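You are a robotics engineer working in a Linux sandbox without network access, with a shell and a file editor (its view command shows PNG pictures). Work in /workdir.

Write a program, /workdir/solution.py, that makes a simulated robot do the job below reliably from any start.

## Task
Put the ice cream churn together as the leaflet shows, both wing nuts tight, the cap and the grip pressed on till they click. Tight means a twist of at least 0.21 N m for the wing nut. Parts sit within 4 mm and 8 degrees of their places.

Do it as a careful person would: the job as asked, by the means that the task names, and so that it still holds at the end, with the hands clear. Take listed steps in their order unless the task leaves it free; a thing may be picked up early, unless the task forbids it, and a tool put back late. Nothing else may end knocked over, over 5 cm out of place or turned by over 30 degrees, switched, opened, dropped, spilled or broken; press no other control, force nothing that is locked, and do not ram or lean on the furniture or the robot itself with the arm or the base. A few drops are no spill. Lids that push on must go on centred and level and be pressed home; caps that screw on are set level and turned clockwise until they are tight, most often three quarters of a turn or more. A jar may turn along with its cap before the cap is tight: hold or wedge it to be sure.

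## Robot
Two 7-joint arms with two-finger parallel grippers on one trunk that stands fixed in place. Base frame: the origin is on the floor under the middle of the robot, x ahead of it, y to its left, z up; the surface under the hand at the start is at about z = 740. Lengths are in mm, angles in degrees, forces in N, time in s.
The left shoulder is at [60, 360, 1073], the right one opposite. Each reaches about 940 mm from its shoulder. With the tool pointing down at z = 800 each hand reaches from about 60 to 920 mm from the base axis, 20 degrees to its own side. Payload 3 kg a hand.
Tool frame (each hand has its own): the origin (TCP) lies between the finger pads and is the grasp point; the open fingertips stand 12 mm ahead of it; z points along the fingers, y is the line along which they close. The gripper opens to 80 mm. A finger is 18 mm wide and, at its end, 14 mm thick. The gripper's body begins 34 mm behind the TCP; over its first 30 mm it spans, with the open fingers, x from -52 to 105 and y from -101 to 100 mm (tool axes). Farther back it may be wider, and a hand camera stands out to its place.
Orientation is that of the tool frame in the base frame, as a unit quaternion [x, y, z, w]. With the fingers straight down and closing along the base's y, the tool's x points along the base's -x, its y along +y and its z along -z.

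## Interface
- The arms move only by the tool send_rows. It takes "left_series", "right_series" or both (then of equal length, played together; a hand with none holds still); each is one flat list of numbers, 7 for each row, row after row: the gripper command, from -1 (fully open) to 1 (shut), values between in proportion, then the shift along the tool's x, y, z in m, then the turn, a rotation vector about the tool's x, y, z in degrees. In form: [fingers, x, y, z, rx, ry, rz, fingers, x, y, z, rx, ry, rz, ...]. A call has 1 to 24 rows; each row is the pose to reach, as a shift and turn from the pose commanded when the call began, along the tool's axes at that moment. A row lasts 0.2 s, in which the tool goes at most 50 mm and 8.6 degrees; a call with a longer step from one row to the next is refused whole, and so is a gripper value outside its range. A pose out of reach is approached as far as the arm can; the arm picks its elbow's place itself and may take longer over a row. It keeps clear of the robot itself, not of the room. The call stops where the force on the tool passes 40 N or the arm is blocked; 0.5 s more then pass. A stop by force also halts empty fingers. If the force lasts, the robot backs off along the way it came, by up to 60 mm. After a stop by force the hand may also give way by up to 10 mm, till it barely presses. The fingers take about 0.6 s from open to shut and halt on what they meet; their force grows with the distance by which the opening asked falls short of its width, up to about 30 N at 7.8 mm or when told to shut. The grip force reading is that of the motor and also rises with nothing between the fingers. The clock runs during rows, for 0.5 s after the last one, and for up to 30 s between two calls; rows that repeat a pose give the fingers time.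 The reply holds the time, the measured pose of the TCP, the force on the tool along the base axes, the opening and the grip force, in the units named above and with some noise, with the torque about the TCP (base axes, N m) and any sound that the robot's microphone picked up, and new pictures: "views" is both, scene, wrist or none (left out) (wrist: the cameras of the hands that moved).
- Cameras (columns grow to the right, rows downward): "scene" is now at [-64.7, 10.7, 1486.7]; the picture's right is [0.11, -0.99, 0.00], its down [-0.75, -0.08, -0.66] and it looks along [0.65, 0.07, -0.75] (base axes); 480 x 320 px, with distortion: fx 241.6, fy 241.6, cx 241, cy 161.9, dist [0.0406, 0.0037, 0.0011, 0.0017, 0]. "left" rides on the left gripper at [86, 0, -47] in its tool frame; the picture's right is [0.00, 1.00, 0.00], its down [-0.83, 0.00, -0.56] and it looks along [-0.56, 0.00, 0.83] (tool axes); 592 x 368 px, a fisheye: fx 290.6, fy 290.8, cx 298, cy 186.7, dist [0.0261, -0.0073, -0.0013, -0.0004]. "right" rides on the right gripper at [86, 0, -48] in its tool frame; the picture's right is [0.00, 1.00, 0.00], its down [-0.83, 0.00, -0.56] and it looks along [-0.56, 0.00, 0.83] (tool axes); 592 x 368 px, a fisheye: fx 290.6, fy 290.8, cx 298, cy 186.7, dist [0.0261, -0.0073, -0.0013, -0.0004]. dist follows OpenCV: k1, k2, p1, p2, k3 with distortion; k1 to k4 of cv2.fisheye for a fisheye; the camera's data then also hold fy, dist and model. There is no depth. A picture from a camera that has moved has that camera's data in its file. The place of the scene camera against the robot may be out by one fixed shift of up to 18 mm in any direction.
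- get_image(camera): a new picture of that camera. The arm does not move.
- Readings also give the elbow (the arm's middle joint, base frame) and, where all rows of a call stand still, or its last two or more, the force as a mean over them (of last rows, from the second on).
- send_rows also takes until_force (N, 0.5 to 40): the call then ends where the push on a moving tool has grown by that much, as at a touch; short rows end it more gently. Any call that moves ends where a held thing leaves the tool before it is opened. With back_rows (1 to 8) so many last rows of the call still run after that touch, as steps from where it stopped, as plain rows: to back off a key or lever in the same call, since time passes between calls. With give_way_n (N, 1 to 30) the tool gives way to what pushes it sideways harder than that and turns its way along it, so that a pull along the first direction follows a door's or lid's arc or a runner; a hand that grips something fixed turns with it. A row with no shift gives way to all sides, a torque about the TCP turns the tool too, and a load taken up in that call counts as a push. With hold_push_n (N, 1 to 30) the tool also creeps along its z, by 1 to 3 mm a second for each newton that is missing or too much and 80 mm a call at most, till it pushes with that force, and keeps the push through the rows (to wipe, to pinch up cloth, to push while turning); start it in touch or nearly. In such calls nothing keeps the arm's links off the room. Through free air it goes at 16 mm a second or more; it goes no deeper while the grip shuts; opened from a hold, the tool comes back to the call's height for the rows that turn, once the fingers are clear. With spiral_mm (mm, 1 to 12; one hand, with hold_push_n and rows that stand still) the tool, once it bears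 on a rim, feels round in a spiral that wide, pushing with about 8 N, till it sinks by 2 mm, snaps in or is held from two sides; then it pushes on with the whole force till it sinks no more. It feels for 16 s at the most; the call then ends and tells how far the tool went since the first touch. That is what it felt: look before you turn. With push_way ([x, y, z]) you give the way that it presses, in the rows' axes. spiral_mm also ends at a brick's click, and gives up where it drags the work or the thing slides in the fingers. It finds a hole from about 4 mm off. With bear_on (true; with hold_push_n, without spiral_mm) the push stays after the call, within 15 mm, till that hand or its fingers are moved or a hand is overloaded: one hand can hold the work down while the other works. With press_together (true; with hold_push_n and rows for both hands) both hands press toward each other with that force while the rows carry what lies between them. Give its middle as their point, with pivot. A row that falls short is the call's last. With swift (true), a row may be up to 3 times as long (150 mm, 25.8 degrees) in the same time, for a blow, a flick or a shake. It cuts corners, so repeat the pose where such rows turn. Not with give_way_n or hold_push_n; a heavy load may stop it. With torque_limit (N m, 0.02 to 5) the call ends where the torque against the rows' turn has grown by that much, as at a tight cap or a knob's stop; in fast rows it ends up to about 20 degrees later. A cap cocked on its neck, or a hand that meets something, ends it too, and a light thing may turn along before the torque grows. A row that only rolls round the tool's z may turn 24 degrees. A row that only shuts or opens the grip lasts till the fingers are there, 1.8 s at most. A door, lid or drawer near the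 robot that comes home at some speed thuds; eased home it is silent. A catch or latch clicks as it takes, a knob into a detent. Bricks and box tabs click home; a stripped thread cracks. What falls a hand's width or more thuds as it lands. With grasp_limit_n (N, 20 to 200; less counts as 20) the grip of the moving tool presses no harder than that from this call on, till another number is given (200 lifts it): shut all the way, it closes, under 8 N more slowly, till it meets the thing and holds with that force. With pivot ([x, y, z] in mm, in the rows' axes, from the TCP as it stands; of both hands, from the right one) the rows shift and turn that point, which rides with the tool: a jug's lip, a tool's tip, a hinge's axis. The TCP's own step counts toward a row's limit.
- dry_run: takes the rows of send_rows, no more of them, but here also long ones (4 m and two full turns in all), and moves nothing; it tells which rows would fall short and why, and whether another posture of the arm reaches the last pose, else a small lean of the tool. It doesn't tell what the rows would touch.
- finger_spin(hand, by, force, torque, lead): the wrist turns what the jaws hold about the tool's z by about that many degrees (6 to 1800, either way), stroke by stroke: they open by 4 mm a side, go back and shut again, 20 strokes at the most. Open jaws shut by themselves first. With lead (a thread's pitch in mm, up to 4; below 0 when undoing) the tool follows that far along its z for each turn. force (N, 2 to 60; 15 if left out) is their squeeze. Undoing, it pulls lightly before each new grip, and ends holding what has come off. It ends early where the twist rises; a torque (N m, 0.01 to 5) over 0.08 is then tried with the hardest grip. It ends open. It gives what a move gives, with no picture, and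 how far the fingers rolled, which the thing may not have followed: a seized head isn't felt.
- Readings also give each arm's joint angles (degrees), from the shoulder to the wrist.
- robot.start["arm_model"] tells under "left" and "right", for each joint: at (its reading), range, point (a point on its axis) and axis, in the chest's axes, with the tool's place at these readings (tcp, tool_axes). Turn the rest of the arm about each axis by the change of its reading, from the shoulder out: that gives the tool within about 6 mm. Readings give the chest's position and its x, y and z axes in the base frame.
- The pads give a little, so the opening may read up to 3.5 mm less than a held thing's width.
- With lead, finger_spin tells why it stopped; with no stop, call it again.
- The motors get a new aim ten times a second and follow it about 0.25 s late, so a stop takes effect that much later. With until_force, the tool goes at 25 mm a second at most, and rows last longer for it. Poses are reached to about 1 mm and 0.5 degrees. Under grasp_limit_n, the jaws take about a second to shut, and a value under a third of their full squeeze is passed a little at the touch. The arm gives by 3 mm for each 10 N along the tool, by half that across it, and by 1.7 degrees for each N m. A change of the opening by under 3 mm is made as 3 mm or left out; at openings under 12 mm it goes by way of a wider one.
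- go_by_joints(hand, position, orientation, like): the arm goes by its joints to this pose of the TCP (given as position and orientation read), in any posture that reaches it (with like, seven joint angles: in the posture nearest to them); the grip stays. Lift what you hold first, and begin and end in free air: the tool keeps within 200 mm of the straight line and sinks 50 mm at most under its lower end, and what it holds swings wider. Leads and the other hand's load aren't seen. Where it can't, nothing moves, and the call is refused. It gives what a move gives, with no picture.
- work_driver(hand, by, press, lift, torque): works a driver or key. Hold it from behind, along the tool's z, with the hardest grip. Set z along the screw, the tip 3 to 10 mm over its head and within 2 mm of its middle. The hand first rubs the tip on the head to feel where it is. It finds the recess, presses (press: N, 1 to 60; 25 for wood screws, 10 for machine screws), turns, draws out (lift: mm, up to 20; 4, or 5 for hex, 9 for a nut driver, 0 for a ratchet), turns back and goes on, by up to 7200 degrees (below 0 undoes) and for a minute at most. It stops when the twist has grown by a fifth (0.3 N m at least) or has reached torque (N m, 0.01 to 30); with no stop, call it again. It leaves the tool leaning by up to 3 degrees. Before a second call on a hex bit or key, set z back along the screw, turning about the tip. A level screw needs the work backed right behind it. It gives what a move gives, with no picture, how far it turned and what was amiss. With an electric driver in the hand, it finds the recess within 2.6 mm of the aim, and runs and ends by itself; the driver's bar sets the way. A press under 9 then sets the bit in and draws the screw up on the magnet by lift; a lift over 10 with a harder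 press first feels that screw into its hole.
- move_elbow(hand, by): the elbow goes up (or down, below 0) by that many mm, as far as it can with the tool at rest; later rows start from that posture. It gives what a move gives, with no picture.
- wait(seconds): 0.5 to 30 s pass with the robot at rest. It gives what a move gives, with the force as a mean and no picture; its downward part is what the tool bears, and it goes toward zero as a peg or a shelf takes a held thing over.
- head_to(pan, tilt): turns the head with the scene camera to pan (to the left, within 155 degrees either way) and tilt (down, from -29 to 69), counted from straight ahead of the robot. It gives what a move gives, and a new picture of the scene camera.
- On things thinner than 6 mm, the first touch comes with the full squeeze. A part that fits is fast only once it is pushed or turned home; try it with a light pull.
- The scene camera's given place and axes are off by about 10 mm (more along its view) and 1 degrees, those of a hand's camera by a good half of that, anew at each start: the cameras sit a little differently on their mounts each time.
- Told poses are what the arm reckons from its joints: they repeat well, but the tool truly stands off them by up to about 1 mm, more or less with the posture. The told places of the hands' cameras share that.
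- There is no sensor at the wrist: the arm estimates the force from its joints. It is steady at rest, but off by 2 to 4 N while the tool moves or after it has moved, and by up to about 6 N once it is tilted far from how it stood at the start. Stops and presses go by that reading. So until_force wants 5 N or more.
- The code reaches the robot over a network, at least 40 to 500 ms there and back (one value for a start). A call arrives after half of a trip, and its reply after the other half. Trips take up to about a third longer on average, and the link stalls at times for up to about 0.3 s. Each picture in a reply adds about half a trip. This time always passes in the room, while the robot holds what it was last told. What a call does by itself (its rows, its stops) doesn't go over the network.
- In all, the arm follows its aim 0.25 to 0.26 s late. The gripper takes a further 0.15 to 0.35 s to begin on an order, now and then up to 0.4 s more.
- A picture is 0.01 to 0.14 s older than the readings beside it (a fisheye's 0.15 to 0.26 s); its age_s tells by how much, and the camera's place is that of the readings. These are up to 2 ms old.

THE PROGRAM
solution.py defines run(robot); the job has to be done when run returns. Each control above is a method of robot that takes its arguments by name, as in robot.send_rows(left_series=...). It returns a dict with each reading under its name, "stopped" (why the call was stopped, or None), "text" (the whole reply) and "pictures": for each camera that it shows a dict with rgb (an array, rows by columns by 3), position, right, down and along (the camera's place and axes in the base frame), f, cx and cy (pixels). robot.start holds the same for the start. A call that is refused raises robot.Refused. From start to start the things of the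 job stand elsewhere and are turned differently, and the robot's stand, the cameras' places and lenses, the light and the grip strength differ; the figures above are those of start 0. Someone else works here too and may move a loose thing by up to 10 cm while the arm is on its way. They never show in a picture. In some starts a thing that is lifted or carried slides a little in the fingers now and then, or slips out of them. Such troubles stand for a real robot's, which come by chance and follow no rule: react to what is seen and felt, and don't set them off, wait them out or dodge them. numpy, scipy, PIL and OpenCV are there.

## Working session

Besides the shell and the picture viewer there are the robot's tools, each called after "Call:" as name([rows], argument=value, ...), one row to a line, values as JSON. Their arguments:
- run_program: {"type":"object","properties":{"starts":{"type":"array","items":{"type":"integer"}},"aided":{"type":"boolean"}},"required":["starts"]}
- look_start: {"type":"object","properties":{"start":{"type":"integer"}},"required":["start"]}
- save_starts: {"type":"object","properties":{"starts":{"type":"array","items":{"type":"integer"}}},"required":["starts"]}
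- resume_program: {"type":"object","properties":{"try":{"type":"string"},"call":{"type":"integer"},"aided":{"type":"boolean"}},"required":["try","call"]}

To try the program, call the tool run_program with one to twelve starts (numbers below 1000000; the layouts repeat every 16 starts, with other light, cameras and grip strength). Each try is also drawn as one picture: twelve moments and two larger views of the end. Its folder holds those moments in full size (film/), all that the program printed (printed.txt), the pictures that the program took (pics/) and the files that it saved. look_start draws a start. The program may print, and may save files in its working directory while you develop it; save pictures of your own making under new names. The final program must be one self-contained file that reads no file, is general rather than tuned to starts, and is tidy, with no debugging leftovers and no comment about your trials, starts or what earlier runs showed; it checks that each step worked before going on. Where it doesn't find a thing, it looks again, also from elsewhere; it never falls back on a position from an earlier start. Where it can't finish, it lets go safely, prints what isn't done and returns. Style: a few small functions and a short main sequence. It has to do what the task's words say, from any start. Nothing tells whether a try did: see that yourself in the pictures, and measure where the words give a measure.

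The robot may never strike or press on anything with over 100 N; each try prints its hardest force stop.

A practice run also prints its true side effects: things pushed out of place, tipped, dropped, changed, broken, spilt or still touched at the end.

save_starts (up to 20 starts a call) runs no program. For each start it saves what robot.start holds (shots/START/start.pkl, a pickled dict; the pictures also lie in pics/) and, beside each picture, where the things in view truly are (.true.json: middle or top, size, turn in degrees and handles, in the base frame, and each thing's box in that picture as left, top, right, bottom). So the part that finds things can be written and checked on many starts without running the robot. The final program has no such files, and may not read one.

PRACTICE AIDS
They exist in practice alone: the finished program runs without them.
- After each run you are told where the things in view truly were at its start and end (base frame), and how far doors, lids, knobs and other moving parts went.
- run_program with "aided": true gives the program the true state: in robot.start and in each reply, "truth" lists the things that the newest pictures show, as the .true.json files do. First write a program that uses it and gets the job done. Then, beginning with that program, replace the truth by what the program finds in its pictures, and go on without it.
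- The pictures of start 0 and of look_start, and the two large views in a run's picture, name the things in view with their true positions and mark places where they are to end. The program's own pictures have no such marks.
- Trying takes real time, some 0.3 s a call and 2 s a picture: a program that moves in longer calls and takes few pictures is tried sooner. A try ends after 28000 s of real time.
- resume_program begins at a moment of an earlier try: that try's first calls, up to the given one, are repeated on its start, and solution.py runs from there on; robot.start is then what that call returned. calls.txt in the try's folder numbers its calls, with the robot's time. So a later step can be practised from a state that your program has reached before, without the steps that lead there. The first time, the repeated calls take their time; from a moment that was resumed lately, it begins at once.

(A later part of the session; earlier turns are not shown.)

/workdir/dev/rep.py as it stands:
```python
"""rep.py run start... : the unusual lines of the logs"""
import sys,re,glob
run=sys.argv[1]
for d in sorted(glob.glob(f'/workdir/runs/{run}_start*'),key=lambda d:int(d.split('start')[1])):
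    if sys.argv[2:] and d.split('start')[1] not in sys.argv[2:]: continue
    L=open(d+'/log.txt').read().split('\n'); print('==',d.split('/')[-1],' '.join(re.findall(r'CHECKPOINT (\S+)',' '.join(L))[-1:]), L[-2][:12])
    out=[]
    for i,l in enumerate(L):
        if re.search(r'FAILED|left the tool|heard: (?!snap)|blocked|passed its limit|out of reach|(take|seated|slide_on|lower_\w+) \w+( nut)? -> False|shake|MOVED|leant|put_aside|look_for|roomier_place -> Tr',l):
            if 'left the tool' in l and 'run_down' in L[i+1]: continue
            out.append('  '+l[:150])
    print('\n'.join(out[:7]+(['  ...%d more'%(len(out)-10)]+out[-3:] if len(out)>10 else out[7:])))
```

Call:
run_program(starts=[35,41,39,42])

```text
start 35: the program ran to its end; ended at 1533 s after 739 calls; force stops 0; side effects: none; picture: runs/034_start35/film.png
truly, at the start (base frame, mm): churn tub middle [715.0, 212.0, 822.0], turned -85.0 degrees; cream can middle [914.0, 255.0, 792.0], turned 168.0 degrees; churn dasher middle [795.0, 524.0, 824.0], turned -131.0 degrees; can lid middle [597.0, 453.0, 752.0], turned -2.0 degrees; churn yoke middle [571.0, -283.0, 746.0], turned -103.0 degrees; bearing bush middle [807.0, 385.0, 750.0], turned 95.0 degrees; churn crank middle [602.0, -90.0, 759.0], turned -58.0 degrees; wing nut middle [591.0, 96.0, 746.0], turned 73.0 degrees; shaft cap middle [877.0, -294.0, 748.0], turned 47.0 degrees; crank grip middle [705.0, -204.0, 752.0], turned 143.0 degrees
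truly, at the end (base frame, mm): churn tub middle [712.0, 254.0, 822.0], turned -88.0 degrees; cream can middle [712.0, 254.0, 806.0], turned 139.0 degrees; can lid middle [712.0, 255.0, 865.0], turned -30.0 degrees; churn yoke middle [712.0, 254.0, 886.0], turned -88.0 degrees; bearing bush middle [712.0, 255.0, 890.0], turned 151.0 degrees; churn crank middle [713.0, 227.0, 919.0], turned -87.0 degrees; wing nut middle [715.0, 159.0, 902.0], turned -144.0 degrees; wing nut middle [708.0, 349.0, 902.0], turned -137.0 degrees; shaft cap middle [712.0, 255.0, 927.0], turned 168.0 degrees; crank grip middle [715.0, 197.0, 927.0], turned 92.0 degrees

start 41: the program ran to its end; ended at 1380 s after 580 calls; force stops 1, the hardest at 40 N; side effects: none; picture: runs/034_start41/film.png
truly, at the start (base frame, mm): churn tub middle [650.0, 119.0, 822.0], turned 174.0 degrees; cream can middle [802.0, 344.0, 792.0], turned 148.0 degrees; churn dasher middle [749.0, 546.0, 824.0], turned 98.0 degrees; can lid middle [493.0, 423.0, 752.0], turned 53.0 degrees; churn yoke middle [457.0, -1.0, 746.0], turned 109.0 degrees; bearing bush middle [849.0, 135.0, 750.0], turned -8.0 degrees; churn crank middle [699.0, -128.0, 759.0], turned -20.0 degrees; wing nut middle [747.0, -39.0, 746.0], turned 147.0 degrees; wing nut middle [840.0, 1.0, 746.0], turned 84.0 degrees; shaft cap middle [777.0, -222.0, 748.0], turned -24.0 degrees; crank grip middle [604.0, -215.0, 752.0], turned -100.0 degrees
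truly, at the end (base frame, mm): churn tub middle [653.0, 117.0, 822.0], turned 173.0 degrees; cream can middle [653.0, 116.0, 806.0], turned 110.0 degrees; churn dasher middle [653.0, 115.0, 842.0], turned 83.0 degrees; can lid middle [653.0, 116.0, 865.0], turned 15.0 degrees; churn yoke middle [653.0, 117.0, 886.0], turned 173.0 degrees; bearing bush middle [849.0, 135.0, 750.0], turned -8.0 degrees; churn crank middle [699.0, -128.0, 759.0], turned -20.0 degrees; wing nut middle [748.0, 106.0, 902.0], turned 28.0 degrees; wing nut middle [559.0, 128.0, 902.0], turned 32.0 degrees; shaft cap middle [777.0, -222.0, 748.0], turned -24.0 degrees; crank grip middle [604.0, -215.0, 752.0], turned -100.0 degrees
Stopped: the bush is out of reach. Not done: bush, crank, cap, grip

start 39: the program ran to its end; ended at 1686 s after 741 calls; force stops 0; side effects: none; picture: runs/034_start39/film.png
truly, at the start (base frame, mm): churn tub middle [560.0, 122.0, 822.0], turned -177.0 degrees; cream can middle [700.0, 349.0, 792.0], turned 118.0 degrees; churn dasher middle [705.0, 480.0, 824.0], turned 21.0 degrees; can lid middle [355.0, 263.0, 752.0], turned -59.0 degrees; churn yoke middle [612.0, -139.0, 746.0], turned 173.0 degrees; bearing bush middle [444.0, 504.0, 750.0], turned -44.0 degrees; churn crank middle [369.0, 109.0, 759.0], turned -45.0 degrees; wing nut middle [771.0, -239.0, 746.0], turned 78.0 degrees; wing nut middle [657.0, -245.0, 746.0], turned -44.0 degrees; shaft cap middle [760.0, -72.0, 748.0], turned -19.0 degrees; crank grip middle [531.0, -19.0, 752.0], turned 3.0 degrees
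truly, at the end (base frame, mm): churn tub middle [561.0, 119.0, 822.0], turned -176.0 degrees; cream can middle [562.0, 120.0, 806.0], turned 124.0 degrees; can lid middle [562.0, 119.0, 865.0], turned -83.0 degrees; churn yoke middle [561.0, 119.0, 886.0], turned -175.0 degrees; bearing bush middle [562.0, 119.0, 890.0], turned -61.0 degrees; churn crank middle [534.0, 117.0, 919.0], turned -177.0 degrees; wing nut middle [466.0, 112.0, 902.0], turned 119.0 degrees; wing nut middle [656.0, 127.0, 902.0], turned 17.0 degrees; shaft cap middle [562.0, 119.0, 927.0], turned 20.0 degrees; crank grip middle [504.0, 115.0, 927.0], turned -140.0 degrees

start 42: the program ran to its end; ended at 1227 s after 621 calls; force stops 0; side effects: none; picture: runs/034_start42/film.png
truly, at the start (base frame, mm): churn tub middle [619.0, 112.0, 822.0], turned -81.0 degrees; cream can middle [779.0, 7.0, 792.0], turned 100.0 degrees; churn dasher middle [770.0, 345.0, 824.0], turned 71.0 degrees; can lid middle [457.0, 265.0, 752.0], turned 85.0 degrees; churn yoke middle [456.0, -109.0, 746.0], turned 95.0 degrees; bearing bush middle [800.0, 169.0, 750.0], turned 42.0 degrees; churn crank middle [463.0, 69.0, 759.0], turned -7.0 degrees; wing nut middle [671.0, -199.0, 746.0], turned 69.0 degrees; wing nut middle [558.0, -84.0, 746.0], turned -94.0 degrees; shaft cap middle [747.0, 145.0, 748.0], turned 47.0 degrees; crank grip middle [810.0, -158.0, 752.0], turned 119.0 degrees
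truly, at the end (base frame, mm): churn tub middle [629.0, 106.0, 822.0], turned -77.0 degrees; cream can middle [629.0, 105.0, 806.0], turned 108.0 degrees; can lid middle [629.0, 106.0, 865.0], turned 70.0 degrees; churn yoke middle [629.0, 106.0, 886.0], turned 103.0 degrees; bearing bush middle [629.0, 106.0, 890.0], turned 68.0 degrees; churn crank middle [636.0, 79.0, 919.0], turned -75.0 degrees; wing nut middle [651.0, 14.0, 902.0], turned -64.0 degrees; wing nut middle [608.0, 199.0, 902.0], turned -154.0 degrees; shaft cap middle [629.0, 106.0, 927.0], turned 61.0 degrees; crank grip middle [642.0, -176.0, 752.0], turned -52.0 degrees
Stopped: the grip is out of reach. Not done: grip
```

```bash
cd /workdir/dev; python3 rep.py 034; grep -n "roomier\|make_room" ../runs/034_start*/log.txt | cut -c1-200; for s in 41 42; do tail -n 30 ../runs/034_start$s/log.txt | cut -c1-170; echo; done
```

```text
== 034_start35 grip7 1524 #734 v2
  71 #30 v13 roomier_place -> Tr(left yp[20.  0.] w10 goal<710.7 251.3 740.0 y-85.0 l0.0>) c26
  128 #43 v17 churn MOVED <710.6 248.0 742.7 y-86.2 l1.7> <713.2 256.2 739.5 y-83.4 l0.0>
  159 #54 v21    > send_rows in row 10 (left hand): the held thing left the tool  F [0.7 0.2 1.6] z 956.70
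  163 #54 v21 sight FAILED the can slipped out of the fingers
  163 #54 v21 place FAILED the can slipped out of the fingers
  174 #59 v24 seated left -> False
  183 #63 v26 look_for -> None <835.3 279.4 739.8 y-1.4 l0.0>
  ...7 more
  566 #235 v84    > send_rows  left hand out of reach, approached as far as the arm can: row 3 (row 3: the arm is stretched; short by 3.0 mm and 7.0 deg
  567 #236 v84    > send_rows  left hand out of reach, approached as far as the arm can: row 3 (row 3: the arm is stretched; short by 20.0 mm and 0.0 de
  618 #257 v90 take wing nut -> False w 46.20
== 034_start39 grip7 1676 #736 v2
  181 #70 v27    > send_rows in row 4 (left hand): the held thing left the tool  F [-0.2  2.7  0.6] z 930.30
  184 #70 v27 sight FAILED the dasher slipped out of the fingers
  184 #70 v27 place FAILED the dasher slipped out of the fingers
  195 #75 v30 seated left -> False
  205 #79 v32 look_for -> None <723.9 500.6 766.2 y-158.8 l90.0>
  554 #221 v77    > send_rows in row 3 (right hand): the held thing left the tool  F [ 0.7 -1.  -3.5] z 769.90
  555 #221 v77 place FAILED the wing nut slipped out of the fingers
  ...7 more
  648 #255 v90 take wing nut -> False w 46.00
  1507 #660 v186 take grip -> False w 38.40
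  1561 #681 v192 take grip -> False w 37.60
== 034_start41 nut6 1355 #575 v1
  77 #31 v13 roomier_place -> Tr(right yp[ 69. -10.] w10 goal<530.9 131.4 740.0 y173.8 l0.0>) c36
  123 #40 v16 take tub -> False w 22.90
  123 #40 v16 roomier_place -> Tr(right yp[ 69. -10.] w10 goal<531.2 131.6 740.2 y173.7 l0.0>) c36
  168 #49 v19 take tub -> False w 22.10
  168 #49 v19 roomier_place -> Tr(right yp[ 69. -10.] w10 goal<531.1 131.7 740.2 y173.7 l0.0>) c36
  212 #58 v22 take tub -> False w 22.00
  212 #58 v22 roomier_place -> Tr(right yp[ 69. -10.] w10 goal<531.7 131.0 740.1 y173.8 l0.0>) c36
  ...34 more
  1355 #575 v152 place FAILED the bush is out of reach
  1355 #575 v152 plan FAILED the bush is out of reach
  1355 #575 v152 place FAILED the bush is out of reach
== 034_start42 cap10 1213 #616 v1
  95 #36 v15 take can -> False w 16.30
  103 #39 v16 take can -> False w 16.30
  1163 #595 v158 take grip -> False w 38.00
  1183 #606 v162    > send_rows in row 22 (right hand): the held thing left the tool  F [ 1.  -0.1 -0.7] z 803.50
  1189 #606 v162 set_down FAILED the grip slipped out of the fingers
  1189 #606 v162 place FAILED the grip slipped out of the fingers
  1204 #612 v165 seated left -> False
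  ...12 more
  1213 #616 v167 place FAILED the grip is out of reach
  1213 #616 v167 plan FAILED the grip is out of reach
  1213 #616 v167 place FAILED the grip is out of reach
../runs/034_start35/log.txt:3:71 #30 v13 roomier_place -> Tr(left yp[20.  0.] w10 goal<710.7 251.3 740.0 y-85.0 l0.0>) c26
../runs/034_start35/log.txt:8:128 #43 v17 roomier_place -> None
../runs/034_start35/log.txt:9:128 #43 v17 make_room -> None <713.2 256.2 739.5 y-83.4 l0.0>
../runs/034_start39/log.txt:3:78 #30 v13 roomier_place -> None
../runs/034_start39/log.txt:4:78 #30 v13 make_room -> None <561.8 122.5 740.0 y-176.5 l0.0>
../runs/034_start41/log.txt:3:77 #31 v13 roomier_place -> Tr(right yp[ 69. -10.] w10 goal<530.9 131.4 740.0 y173.8 l0.0>) c36
../runs/034_start41/log.txt:7:123 #40 v16 roomier_place -> Tr(right yp[ 69. -10.] w10 goal<531.2 131.6 740.2 y173.7 l0.0>) c36
../runs/034_start41/log.txt:11:168 #49 v19 roomier_place -> Tr(right yp[ 69. -10.] w10 goal<531.1 131.7 740.2 y173.7 l0.0>) c36
../runs/034_start41/log.txt:15:212 #58 v22 roomier_place -> Tr(right yp[ 69. -10.] w10 goal<531.7 131.0 740.1 y173.8 l0.0>) c36
../runs/034_start41/log.txt:19:257 #67 v25 make_room -> None <651.5 117.9 740.1 y173.9 l0.0>
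../runs/034_start42/log.txt:3:70 #31 v13 roomier_place -> None
../runs/034_start42/log.txt:4:70 #31 v13 make_room -> None <620.5 111.4 740.0 y-81.2 l0.0>
1288 #531 v143 run_down left wing nut -> False 31.50
1296 #536 v144 regrip left wing nut -> None <745.4 109.5 894.4 y98.0 l0.0> w 31.50 tub <651.0 115.8 740.6 y176.1 l0.0>
1300 #538 v144 run_down left wing nut -> False 31.50
1308 #543 v145 regrip left wing nut -> None <746.7 107.0 893.3 y100.0 l0.0> w 31.50 tub <651.6 115.0 740.6 y175.2 l0.0>
1312 #545 v145 run_down left wing nut -> False 31.50
1320 #550 v146 regrip left wing nut -> None <746.9 106.5 892.8 y98.2 l0.0> w 31.50 tub <652.1 115.1 740.5 y174.8 l0.0>
1324 #552 v146 run_down left wing nut -> False 31.50
1331 #557 v147 regrip left wing nut -> None <747.6 105.5 892.3 y99.1 l0.0> w 31.50 tub <652.9 115.4 740.6 y174.0 l0.0>
1331 #558 v147    > send_rows in row 5 (left hand): the torque grew by the amount asked  F [ 0.2 -0.4  0.8] z 911.90
1333 #558 v147 run_down left wing nut -> True 31.20
1340 #563 v148 regrip left wing nut -> None <747.7 105.0 892.2 y43.3 l0.0> w 13.10 tub <653.1 115.5 740.6 y173.7 l0.0>
1351 #572 v151 tighten left wing nut -> True idle -0.02 0.08 Mz [4, 23, 14, 19, 35, 47] 12.80 tub <653.2 115.7 740.5 y173.5 l0.0>
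1355 #575 v152 screw_down wing nut -> None <747.7 104.6 892.0 y28.6 l0.0>
1355 #575 v152 CHECKPOINT nut6 real 1914
1355 #575 v152 plan FAILED the bush is out of reach
1355 #575 v152 place FAILED the bush is out of reach
1355 #575 v152 plan FAILED the bush is out of reach
1355 #575 v152 place FAILED the bush is out of reach
1355 #575 v152 plan FAILED the bush is out of reach
1355 #575 v152 place FAILED the bush is out of reach
1355 #575 v152 plan FAILED the bush is out of reach
1355 #575 v152 place FAILED the bush is out of reach
1355 #575 v152 plan FAILED the bush is out of reach
1355 #575 v152 place FAILED the bush is out of reach
1355 #575 v152 plan FAILED the bush is out of reach
1355 #575 v152 place FAILED the bush is out of reach
1355 #575 v152 plan FAILED the bush is out of reach
1355 #575 v152 place FAILED the bush is out of reach
1355 #575 v152 plan FAILED the bush is out of reach
1355 #575 v152 place FAILED the bush is out of reach

1147 #588 v155 plan grip <684.0 -153.4 752.5 y29.2 l90.0> (Tr(right yp[-30. -60.] w25 goal<600.4 -170.6 740.0 y-120.0 l0.0>) c154 False)
1154 #590 v156 find_again grip -> True <680.6 -155.9 752.0 y28.5 l90.0>
1163 #595 v158 approach grip -> False <679.5 -155.1 751.0 y29.6 l90.0>
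1163 #595 v158 take grip -> False w 38.00
1163 #595 v158 plan grip <679.5 -155.1 751.0 y29.6 l90.0> (Tr(right yp[120.  35.] w25 goal<603.0 -174.3 741.5 y-150.0 l10.0>) c162 False)
1172 #598 v159 find_again grip -> True <680.1 -155.0 751.1 y29.6 l90.0>
1179 #602 v161 approach grip -> True <679.9 -155.5 752.2 y29.5 l90.0>
1181 #603 v161 take grip -> True w 24.20
1183 #605 v162 measure_load right -> 0.82 [16.76, 0.54, 26.47, -34.93, 34.1, -84.89]
1183 #606 v162    > send_rows in row 22 (right hand): the held thing left the tool  F [ 1.  -0.1 -0.7] z 803.50
1189 #606 v162 set_down FAILED the grip slipped out of the fingers
1189 #606 v162 place FAILED the grip slipped out of the fingers
1204 #612 v165 inspect left grip -> 0.17 <642.9 51.4 905.8 y-75.8 l4.0> tub <629.0 106.0 739.8 y-77.1 l0.0> <628.2 107.1 757.8 y-77.6 l0.0> <629.0 106.1 901.1 y-75.9 l2.3
1204 #612 v165 seated left -> False
1213 #616 v167 find -> None
1213 #616 v167 look_for -> None <1006.0 -581.7 752.5 y-85.3 l90.0>
1213 #616 v167 plan FAILED the grip is out of reach
1213 #616 v167 place FAILED the grip is out of reach
1213 #616 v167 plan FAILED the grip is out of reach
1213 #616 v167 place FAILED the grip is out of reach
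1213 #616 v167 plan FAILED the grip is out of reach
1213 #616 v167 place FAILED the grip is out of reach
1213 #616 v167 plan FAILED the grip is out of reach
1213 #616 v167 place FAILED the grip is out of reach
1213 #616 v167 plan FAILED the grip is out of reach
1213 #616 v167 place FAILED the grip is out of reach
1213 #616 v167 plan FAILED the grip is out of reach
1213 #616 v167 place FAILED the grip is out of reach
1213 #616 v167 plan FAILED the grip is out of reach
1213 #616 v167 place FAILED the grip is out of reach
```

View /workdir/runs/034_start35/film.png

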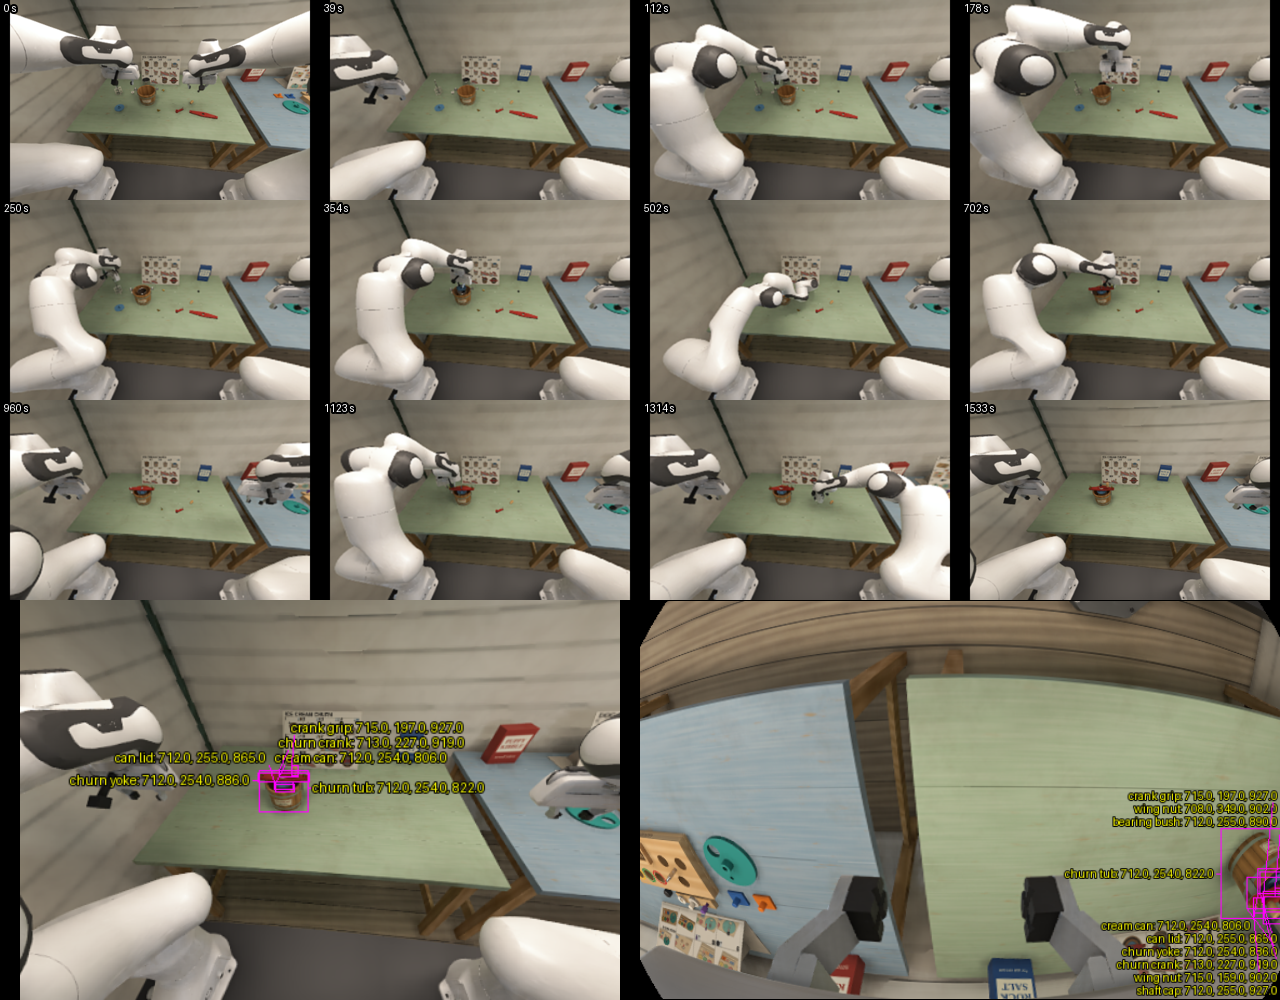

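```bash
cd /workdir/dev; head -n 20 ../runs/034_start41/log.txt | cut -c1-170; grep -n "force\b\|passed" ../runs/034_start41/log.txt | cut -c1-200 | head -5; cat sv.py | head -40; ls ../runs/034_start41 | head -20
```

```text
77 #31 v13 find -> None
77 #31 v13 CHECKPOINT survey real 72
77 #31 v13 roomier_place -> Tr(right yp[ 69. -10.] w10 goal<530.9 131.4 740.0 y173.8 l0.0>) c36
110 #33 v14 find_again tub -> True <650.5 118.2 740.0 y173.7 l0.0>
118 #37 v16 approach tub -> True <650.5 118.4 740.2 y173.7 l0.0>
123 #40 v16 take tub -> False w 22.90
123 #40 v16 roomier_place -> Tr(right yp[ 69. -10.] w10 goal<531.2 131.6 740.2 y173.7 l0.0>) c36
155 #42 v17 find_again tub -> True <650.3 118.5 740.0 y173.6 l0.0>
163 #46 v19 approach tub -> True <650.4 118.4 740.2 y173.7 l0.0>
168 #49 v19 take tub -> False w 22.10
168 #49 v19 roomier_place -> Tr(right yp[ 69. -10.] w10 goal<531.1 131.7 740.2 y173.7 l0.0>) c36
200 #51 v20 find_again tub -> True <651.0 118.0 740.0 y173.8 l0.0>
208 #55 v22 approach tub -> True <651.0 118.1 740.1 y173.8 l0.0>
212 #58 v22 take tub -> False w 22.00
212 #58 v22 roomier_place -> Tr(right yp[ 69. -10.] w10 goal<531.7 131.0 740.1 y173.8 l0.0>) c36
245 #60 v23 find_again tub -> True <651.5 118.0 739.8 y174.0 l0.0>
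252 #64 v25 approach tub -> True <651.5 117.9 740.1 y173.9 l0.0>
257 #67 v25 take tub -> False w 22.00
257 #67 v25 make_room -> None <651.5 117.9 740.1 y173.9 l0.0>
257 #67 v25 plan can <802.0 345.0 739.7 y2.0 l0.0> (Tr(left yp[-51.  -0.] w3 goal<651.5 117.9 754.1 y-36.1 l0.0>) c6 True)
105:615 #217 v74    > send_rows in row 1 (right hand): the force on the tool passed its limit at 40 N (the readings are from after the  F [ 1.9  0.7 -1.3] z 759.10
121:687 #240 v80    > send_rows in row 2 (right hand): the force on the tool changed by as much as was asked  F [-3.  -0.8  3.2] z 783.40
122:689 #241 v80    > send_rows in row 4 (right hand): the force on the tool changed by as much as was asked  F [-4.3 -1.   1.6] z 783.50
141:798 #278 v91    > send_rows in row 13 (left hand): the force on the tool changed by as much as was asked  F [ 3.6 -0.8  5.1] z 759.10
156:855 #305 v98    > send_rows in row 17 (left hand): the force on the tool changed by as much as was asked  F [2.  0.3 0.8] z 918.60
"""sv.py size cols run/part:view ... : pictures with the model as believed just after them; a run holds on for the later items"""
from dv import *
z=int(sys.argv[1]); cols=int(sys.argv[2]); ims=[]; names='tub lid yoke crank can nut0 nut1 grip bush dasher cap'.split()
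for item in sys.argv[3:]:
    if '/' in item: r,item=item.split('/'); run=r.replace('_','_start')
    a=item.split(':'); k=int(a[-1]); V,H,b=load_run(run,{k,k+1}); v=V[k]
    if len(a)==1: ims.append(Image.fromarray(v.rgb).rotate(180).resize((z,z*368//592),Image.BICUBIC)); continue
    idx=[names.index(n) for n in a[0].split(',') if n in names]; nxt=V.get(k+1,v)
    P=[nxt.poses[i] if nxt.d['load']!=i and v.d['load']!=i and '<' not in a[0] and nxt.poses[i] is not None else v.poses[i] for i in idx]; idx=[i for i,T in zip(idx,P) if T is not None]; P=[T for T in P if T is not None]
    oth=[(p.shape,T) for j,(p,T) in enumerate(zip(b.parts,v.poses)) if j not in idx and T is not None and j!=v.d['load']]
    box=None
    if a[0].endswith('@'):
        c=v.project(apply(v.tool,[[0,0,18]]))[0].astype(int); box=np.r_[c-85,c+85].clip(0)
    ims.append(overlay(v,[(b.parts[i].shape,T) for i,T in zip(idx,P)],z,others=oth,box=box))
sheet(ims,cols)
calls.txt
cp_can4.pkl
cp_dasher9.pkl
cp_lid1.pkl
cp_nut5.pkl
cp_nut6.pkl
cp_survey.pkl
cp_yoke2.pkl
film
film.png
log.txt
pics
printed.txt
solution.py
v000.pkl
v001.pkl
v002.pkl
v003.pkl
v004.pkl
v005.pkl
```

```bash
cd /workdir/dev; grep -v "regrip\|run_down\|measure_load\|  press z" ../runs/034_start39/log.txt | cut -c1-150 | sed -n '12,200p' | grep -v "steer\|sight \|inspect\|CHECKP\|find_again.*True\|approach.*True"
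```

```text
158 #59 v23 seated left -> True
158 #59 v23 place -> True
158 #59 v23 plan dasher <709.5 478.5 740.2 y20.6 l0.0> (Tr(left yp[-87.   0.] w8 goal<560.0 122.6 758.2 y-87.4 l0.0>) c17 True)
178 #67 v26 take dasher -> True w 7.60
181 #70 v27    > send_rows in row 4 (left hand): the held thing left the tool  F [-0.2  2.7  0.6] z 930.30
184 #70 v27 place FAILED the dasher slipped out of the fingers
195 #75 v30 seated left -> False
205 #79 v32 find -> None
205 #79 v32 look_for -> None <723.9 500.6 766.2 y-158.8 l90.0>
205 #79 v32 plan dasher <723.9 500.6 766.2 y-158.8 l90.0> (Tr(left yp[-30. -50.] w12 goal<677.7 328.7 744.3 y-75.4 l10.0>) c210 False)
227 #86 v35 take dasher -> True w 11.40
248 #95 v37 set_down left -> None
248 #95 v37 plan dasher <677.7 328.7 740.0 y-75.4 l0.0> (Tr(left yp[-87.   0.] w8 goal<560.4 122.5 758.1 y-177.4 l0.0>) c19 True)
264 #102 v40 take dasher -> True w 7.60
321 #126 v47 slide_on left -> True off -0.96 -0.25 0.3 [-0.4  0.4  5.2]
321 #126 v47 lower_dasher left -> True
332 #131 v49 seated left -> True
332 #131 v49 place -> True
332 #131 v49 plan lid <354.8 265.5 738.0 y-1.5 l0.0> (Tr(right yp[62.  0.] w26 goal<560.0 122.3 863.2 y-27.7 l0.0>) c17 True)
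361 #141 v52 take lid -> True w 24.30
399 #157 v57 slide_on right -> True off -0.72 -0.49 -0.6 [-1.7  0.8 -1.5]
406 #161 v57 lower_lid right -> True off 0.76 0.03 11.2 [-1.2 -0.4 -1.5]
415 #166 v59 seated right -> True
415 #166 v59 place -> True
415 #166 v59 plan yoke <614.0 -138.4 739.1 y172.7 l0.0> (Tr(left yp[3. 0.] w44 goal<561.9 122.4 879.9 y-176.6 l0.0>) c25 True)
443 #176 v62 take yoke -> True w 43.70
470 #190 v66    > send_rows in row 18 (left hand): the force on the tool changed by as much as was asked  F [-0.8  1.  -0.3] z 896.40
476 #191 v67 slide_on left -> True off 0.62 0.39 0.3 [-0.8  0.9 -0.4]
485 #196 v69 seated left -> True
485 #196 v69 place -> True
485 #196 v69 plan wing nut <763.1 -236.4 747.5 y78.7 l100.0> (Tr(right yp[120.   0.] w33 goal<666.2 1.7 748.2 y30.0 l100.0>) c238 False)
520 #205 v72 take wing nut -> True w 31.90
538 #213 v74 set_down right -> None
538 #213 v74 plan wing nut <666.2 1.7 748.2 y30.0 l100.0> (Tr(right yp[ 30. -50.] w33 goal<553.1 -168.9 742.7 y-60.0 l20.0>) c170 False)
554 #220 v77 take wing nut -> True w 31.50
554 #221 v77    > send_rows in row 3 (right hand): the held thing left the tool  F [ 0.7 -1.  -3.5] z 769.90
555 #221 v77 place FAILED the wing nut slipped out of the fingers
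570 #226 v79 seated left -> False
579 #230 v81 find -> None
579 #230 v81 look_for -> None <665.8 -3.1 748.2 y32.1 l100.0>
579 #230 v81 plan wing nut <665.8 -3.1 748.2 y32.1 l100.0> (Tr(right yp[ 30. -50.] w33 goal<553.1 -168.9 742.7 y-60.0 l20.0>) c170 False)
602 #239 v84 take wing nut -> True w 31.50
611 #243 v85    > send_rows in row 1 (right hand): the held thing left the tool  F [-0.7 -2.7 -2.7] z 792.60
612 #243 v85 set_down FAILED the wing nut slipped out of the fingers
612 #243 v85 place FAILED the wing nut slipped out of the fingers
626 #248 v87 seated left -> False
635 #252 v89 find -> None
635 #252 v89 look_for -> None <547.2 -159.2 740.3 y115.8 l0.0>
635 #252 v89 plan wing nut <547.2 -159.2 740.3 y115.8 l0.0> (Tr(left yp[-57.  -0.] w33 goal<466.1 115.8 892.0 y-147.0 l0.0>) c32 True)
648 #255 v90 find_again wing nut -> False <552.4 -159.4 740.2 y103.2 l0.0>
648 #255 v90 approach wing nut -> False <552.4 -159.4 740.2 y103.2 l0.0>
648 #255 v90 take wing nut -> False w 46.00
648 #255 v90 plan wing nut <552.4 -159.4 740.2 y103.2 l0.0> (Tr(left yp[-57.   0.] w33 goal<466.1 115.8 892.0 y33.0 l0.0>) c30 True)
668 #263 v93 take wing nut -> True w 31.50
694 #277 v97    > send_rows in row 11 (left hand): the force on the tool changed by as much as was asked  F [0.3 1.2 1.3] z 925.50
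700 #279 v97    > send_rows in row 3 (left hand): the force on the tool changed by as much as was asked  F [-0.8 -1.   0.6] z 920.90
703 #280 v98 slide_on left -> True off 0.62 -0.48 6.1 [-1.7  1.8  0.6]
706 #282 v98 place -> True
888 #382 v113 tighten left wing nut -> True idle -0.04 0.07 Mz [2, -5, 2, 5, 2, 13, 20, 27, 38] 12.50 tub <554.8 117.6 741.0 y-170.4 l0.0>
893 #385 v114 screw_down wing nut -> None <460.3 102.5 892.9 y123.6 l0.0>
893 #385 v114 plan wing nut <666.2 -237.5 746.9 y-44.7 l100.0> (Tr(right yp[120.   0.] w33 goal<666.2 1.7 748.2 y30.0 l100.0>) c256 False)
924 #393 v117 take wing nut -> True w 31.90
942 #401 v119 set_down right -> None
942 #401 v119 plan wing nut <666.2 1.7 748.2 y30.0 l100.0> (Tr(right yp[ 30. -50.] w33 goal<601.1 -192.9 742.7 y-60.0 l20.0>) c170 False)
957 #408 v122 take wing nut -> True w 31.50
971 #415 v124    > send_rows in row 13 (right hand): the force on the tool changed by as much as was asked  F [-0.1 -1.7 -0.6] z 758.00
978 #417 v124 set_down right -> None
978 #417 v124 plan wing nut <601.1 -192.9 740.0 y-60.0 l0.0> (Tr(left yp[-51.   0.] w33 goal<648.2 133.4 892.7 y39.5 l0.0>) c16 True)
1004 #426 v127 take wing nut -> True w 31.50
1032 #440 v131    > send_rows in row 18 (left hand): the force on the tool changed by as much as was asked  F [0.2 0.7 2.1] z 919.30
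1039 #442 v131    > send_rows in row 4 (left hand): the force on the tool changed by as much as was asked  F [0.2 1.7 1.5] z 919.20
1042 #443 v132 slide_on left -> True off 1.72 0.47 6.9 [0.1 2.1 1.8]
1045 #445 v132 place -> True
1195 #528 v144    > send_rows in row 5 (left hand): the torque grew by the amount asked  F [0.  0.5 0.5] z 913.20
1216 #541 v147 tighten left wing nut -> True idle -0.04 0.06 Mz [-8, 7, 14, 19, 27, 32] 12.50 tub <561.0 120.0 740.2 y-176.3 l0.0>
1220 #544 v148 screw_down wing nut -> None <656.2 125.9 891.8 y16.2 l0.0>
1220 #544 v148 plan bush <445.3 503.7 740.7 y-0.9 l0.0> (Tr(left yp[-22. -20.] w32 goal<560.4 120.2 879.9 y-21.9 l0.0>) c85 True)
1240 #551 v151 take bush -> True w 30.00
1278 #567 v156 slide_on left -> True off 0.43 -0.68 0.6 [-1.7  0.3  3.6]
1288 #572 v158 seated left -> True
1288 #572 v158 place -> True
1288 #572 v158 plan crank <350.7 129.7 738.6 y-45.5 l0.0> (Tr(right yp[ 2. -0.] w26 goal<560.7 118.5 899.8 y-177.8 l0.0>) c54 True)
1313 #581 v161 take crank -> True w 24.70
1348 #596 v166 slide_on right -> True off 0.24 -0.36 0.5 [-1.7 -1.1  2.5]
1359 #602 v168 seated right -> True
1359 #602 v168 place -> True
1359 #602 v168 plan cap <761.9 -71.8 739.4 y-3.6 l0.0> (Tr(right yp[66.  0.] w20 goal<562.7 119.3 917.7 y36.4 l0.0>) c6 True)
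1375 #609 v171 take cap -> True w 19.00
1402 #623 v175    > send_rows in row 7 (right hand): the force on the tool changed by as much as was asked  F [-0.3 -0.7  0. ] z 934.30
1406 #624 v176 slide_on right -> True off 0.04 0.78 2.1 [-0.5 -0.7 -0.2]
1414 #629 v178 seated right -> True
1414 #629 v178 place -> True
1417 #631 v178    > send_rows in row 17 (right hand): the force on the tool changed by as much as was asked  F [-0.3  1.5  0.3] z 949.40
1421 #631 v178 touch -> right <563.4 120.3 949.4 y-60.0 l179.6>
1427 #637 v178    > send_rows  heard: snap F [-1.4  0.2 12.5] z 948.20
1430 #638 v178 press_cap cap -> None
1430 #638 v178 plan grip <552.2 -16.9 753.6 y-86.8 l90.0> (Tr(right yp[180.   0.] w44 goal<686.0 -8.2 752.5 y23.2 l90.0>) c351 False)
1468 #645 v181 take grip -> True w 42.20
1487 #653 v183 set_down right -> None
1487 #653 v183 plan grip <686.0 -8.2 752.5 y23.2 l90.0> (Tr(right yp[ 30. -40.] w25 goal<629.6 -119.1 743.0 y-60.0 l20.0>) c155 False)
1507 #660 v186 approach grip -> False <690.2 -6.9 751.4 y25.8 l90.0>
1507 #660 v186 take grip -> False w 38.40
1507 #660 v186 plan grip <690.2 -6.9 751.4 y25.8 l90.0> (Tr(right yp[-30. -60.] w25 goal<631.0 -126.4 743.0 y-120.0 l20.0>) c164 False)
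1524 #667 v189 take grip -> True w 23.90
1544 #676 v191 set_down right -> None
1544 #676 v191 plan grip <631.0 -126.4 740.0 y-120.0 l0.0> (Tr(left yp[-56.   0.] w25 goal<505.0 116.0 905.2 y-115.8 l0.0>) c8 True)
1561 #681 v192 find_again grip -> False <630.4 -127.6 752.3 y-121.3 l90.0>
1561 #681 v192 approach grip -> False <630.4 -127.6 752.3 y-121.3 l90.0>
1561 #681 v192 take grip -> False w 37.60
1561 #681 v192 plan grip <630.4 -127.6 752.3 y-121.3 l90.0> (Tr(left yp[-150.  -60.] w25 goal<522.5 -152.8 743.0 y121.3 l20.0>) c191 False)
1578 #688 v195 take grip -> True w 23.90
1598 #697 v197 set_down left -> None
1598 #697 v197 plan grip <522.5 -152.8 740.0 y121.3 l0.0> (Tr(left yp[-41.   0.] w25 goal<505.0 116.0 905.2 y154.2 l0.0>) c17 True)
1615 #704 v200 take grip -> True w 24.70
```

```bash
cd /workdir/dev; python3 sv.py 600 2 034_41/15 16 034_42/166 167; sed -n '95,125p' ../runs/034_start41/log.txt | cut -c1-170
```

```text
560 #203 v70    > send_rows  right hand out of reach, approached as far as the arm can: row 11 (row 11: the arm is stretched; short by 2.0 mm and 7.0 degrees) F [ 2.2 -1.
573 #204 v70    > send_rows  right hand out of reach, approached as far as the arm can: row 1 (row 1: the arm is stretched; short by 2.0 mm and 4.0 degrees) F [ 0.9 -0.3 
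574 #205 v70    > send_rows  right hand out of reach, approached as far as the arm can: row 3 (row 3: the arm is stretched; short by 10.0 mm and 0.0 degrees) F [ 0.9 -0.4
590 #209 v71 find_again wing nut -> False <834.0 -1.1 747.6 y74.2 l100.0>
590 #209 v71 approach wing nut -> False <834.0 -1.1 747.6 y74.2 l100.0>
590 #209 v71 take wing nut -> False w 38.20
590 #209 v71 plan wing nut <834.0 -1.1 747.6 y74.2 l100.0> (Tr(right yp[120.  30.] w27 goal<405.1 12.4 748.2 y144.2 l100.0>) c598 False)
590 #210 v71    > send_rows  right hand out of reach, approached as far as the arm can: row 7 (row 7: the arm is stretched; short by 1.0 mm and 6.0 degrees) F [-0.3 -2.4 
607 #212 v72 find_again wing nut -> True <834.2 -2.1 747.4 y74.5 l100.0>
615 #216 v74 approach wing nut -> True <834.1 -2.3 747.6 y74.1 l100.0>
615 #217 v74    > send_rows in row 1 (right hand): the force on the tool passed its limit at 40 N (the readings are from after the  F [ 1.9  0.7 -1.3] z 759.10
620 #219 v74 take wing nut -> False w 40.60
620 #219 v74 plan wing nut <834.1 -2.3 747.6 y74.1 l100.0> (Tr(right yp[-30. -45.] w22 goal<406.5 12.0 748.2 y154.1 l100.0>) c715 False)
620 #220 v74    > send_rows  right hand out of reach, approached as far as the arm can: row 11 (row 11: the arm is stretched; short by 2.0 mm and 7.0 degrees) F [ 3.3 -0.
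632 #221 v74    > send_rows  right hand out of reach, approached as far as the arm can: row 1 (row 1: the arm is stretched; short by 1.0 mm and 4.0 degrees) F [ 2.3 -0.9 
633 #222 v74    > send_rows  right hand out of reach, approached as far as the arm can: row 3 (row 3: the arm is stretched; short by 13.0 mm and 0.0 degrees) F [ 2.5 -0.4
647 #226 v75 find_again wing nut -> False <839.8 -4.5 747.5 y53.7 l100.0>
647 #226 v75 approach wing nut -> False <839.8 -4.5 747.5 y53.7 l100.0>
647 #226 v75 take wing nut -> False w 34.60
647 #226 v75 plan wing nut <839.8 -4.5 747.5 y53.7 l100.0> (Tr(right yp[150.  30.] w22 goal<406.4 12.0 748.2 y153.7 l100.0>) c709 False)
647 #227 v75    > send_rows  right hand out of reach, approached as far as the arm can: row 7 (row 7: the arm is stretched; short by 2.0 mm and 6.0 degrees) F [ 1.8 -0.3 
663 #229 v76 find_again wing nut -> True <840.1 -5.9 747.3 y53.5 l100.0>
671 #233 v78 approach wing nut -> True <839.8 -6.3 747.7 y53.5 l100.0>
673 #234 v78 take wing nut -> True w 17.50
675 #236 v79 measure_load right -> 0.50 [4.3, 6.19, 8.57, -77.44, 23.1, 42.7]
687 #239 v80 measure_load right -> 0.47 [4.06, 5.97, 9.12, -73.61, 29.71, 49.66]
687 #240 v80    > send_rows in row 2 (right hand): the force on the tool changed by as much as was asked  F [-3.  -0.8  3.2] z 783.40
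689 #241 v80    > send_rows in row 4 (right hand): the force on the tool changed by as much as was asked  F [-4.3 -1.   1.6] z 783.50
693 #243 v80 set_down right -> None
693 #243 v80 plan wing nut <406.4 12.0 748.2 y153.7 l100.0> (Tr(right yp[ 60. -50.] w33 goal<695.4 -360.7 742.7 y-30.0 l20.0>) c210 False)
699 #245 v81 find_again wing nut -> False <399.8 12.5 747.6 y-161.9 l100.0>
```

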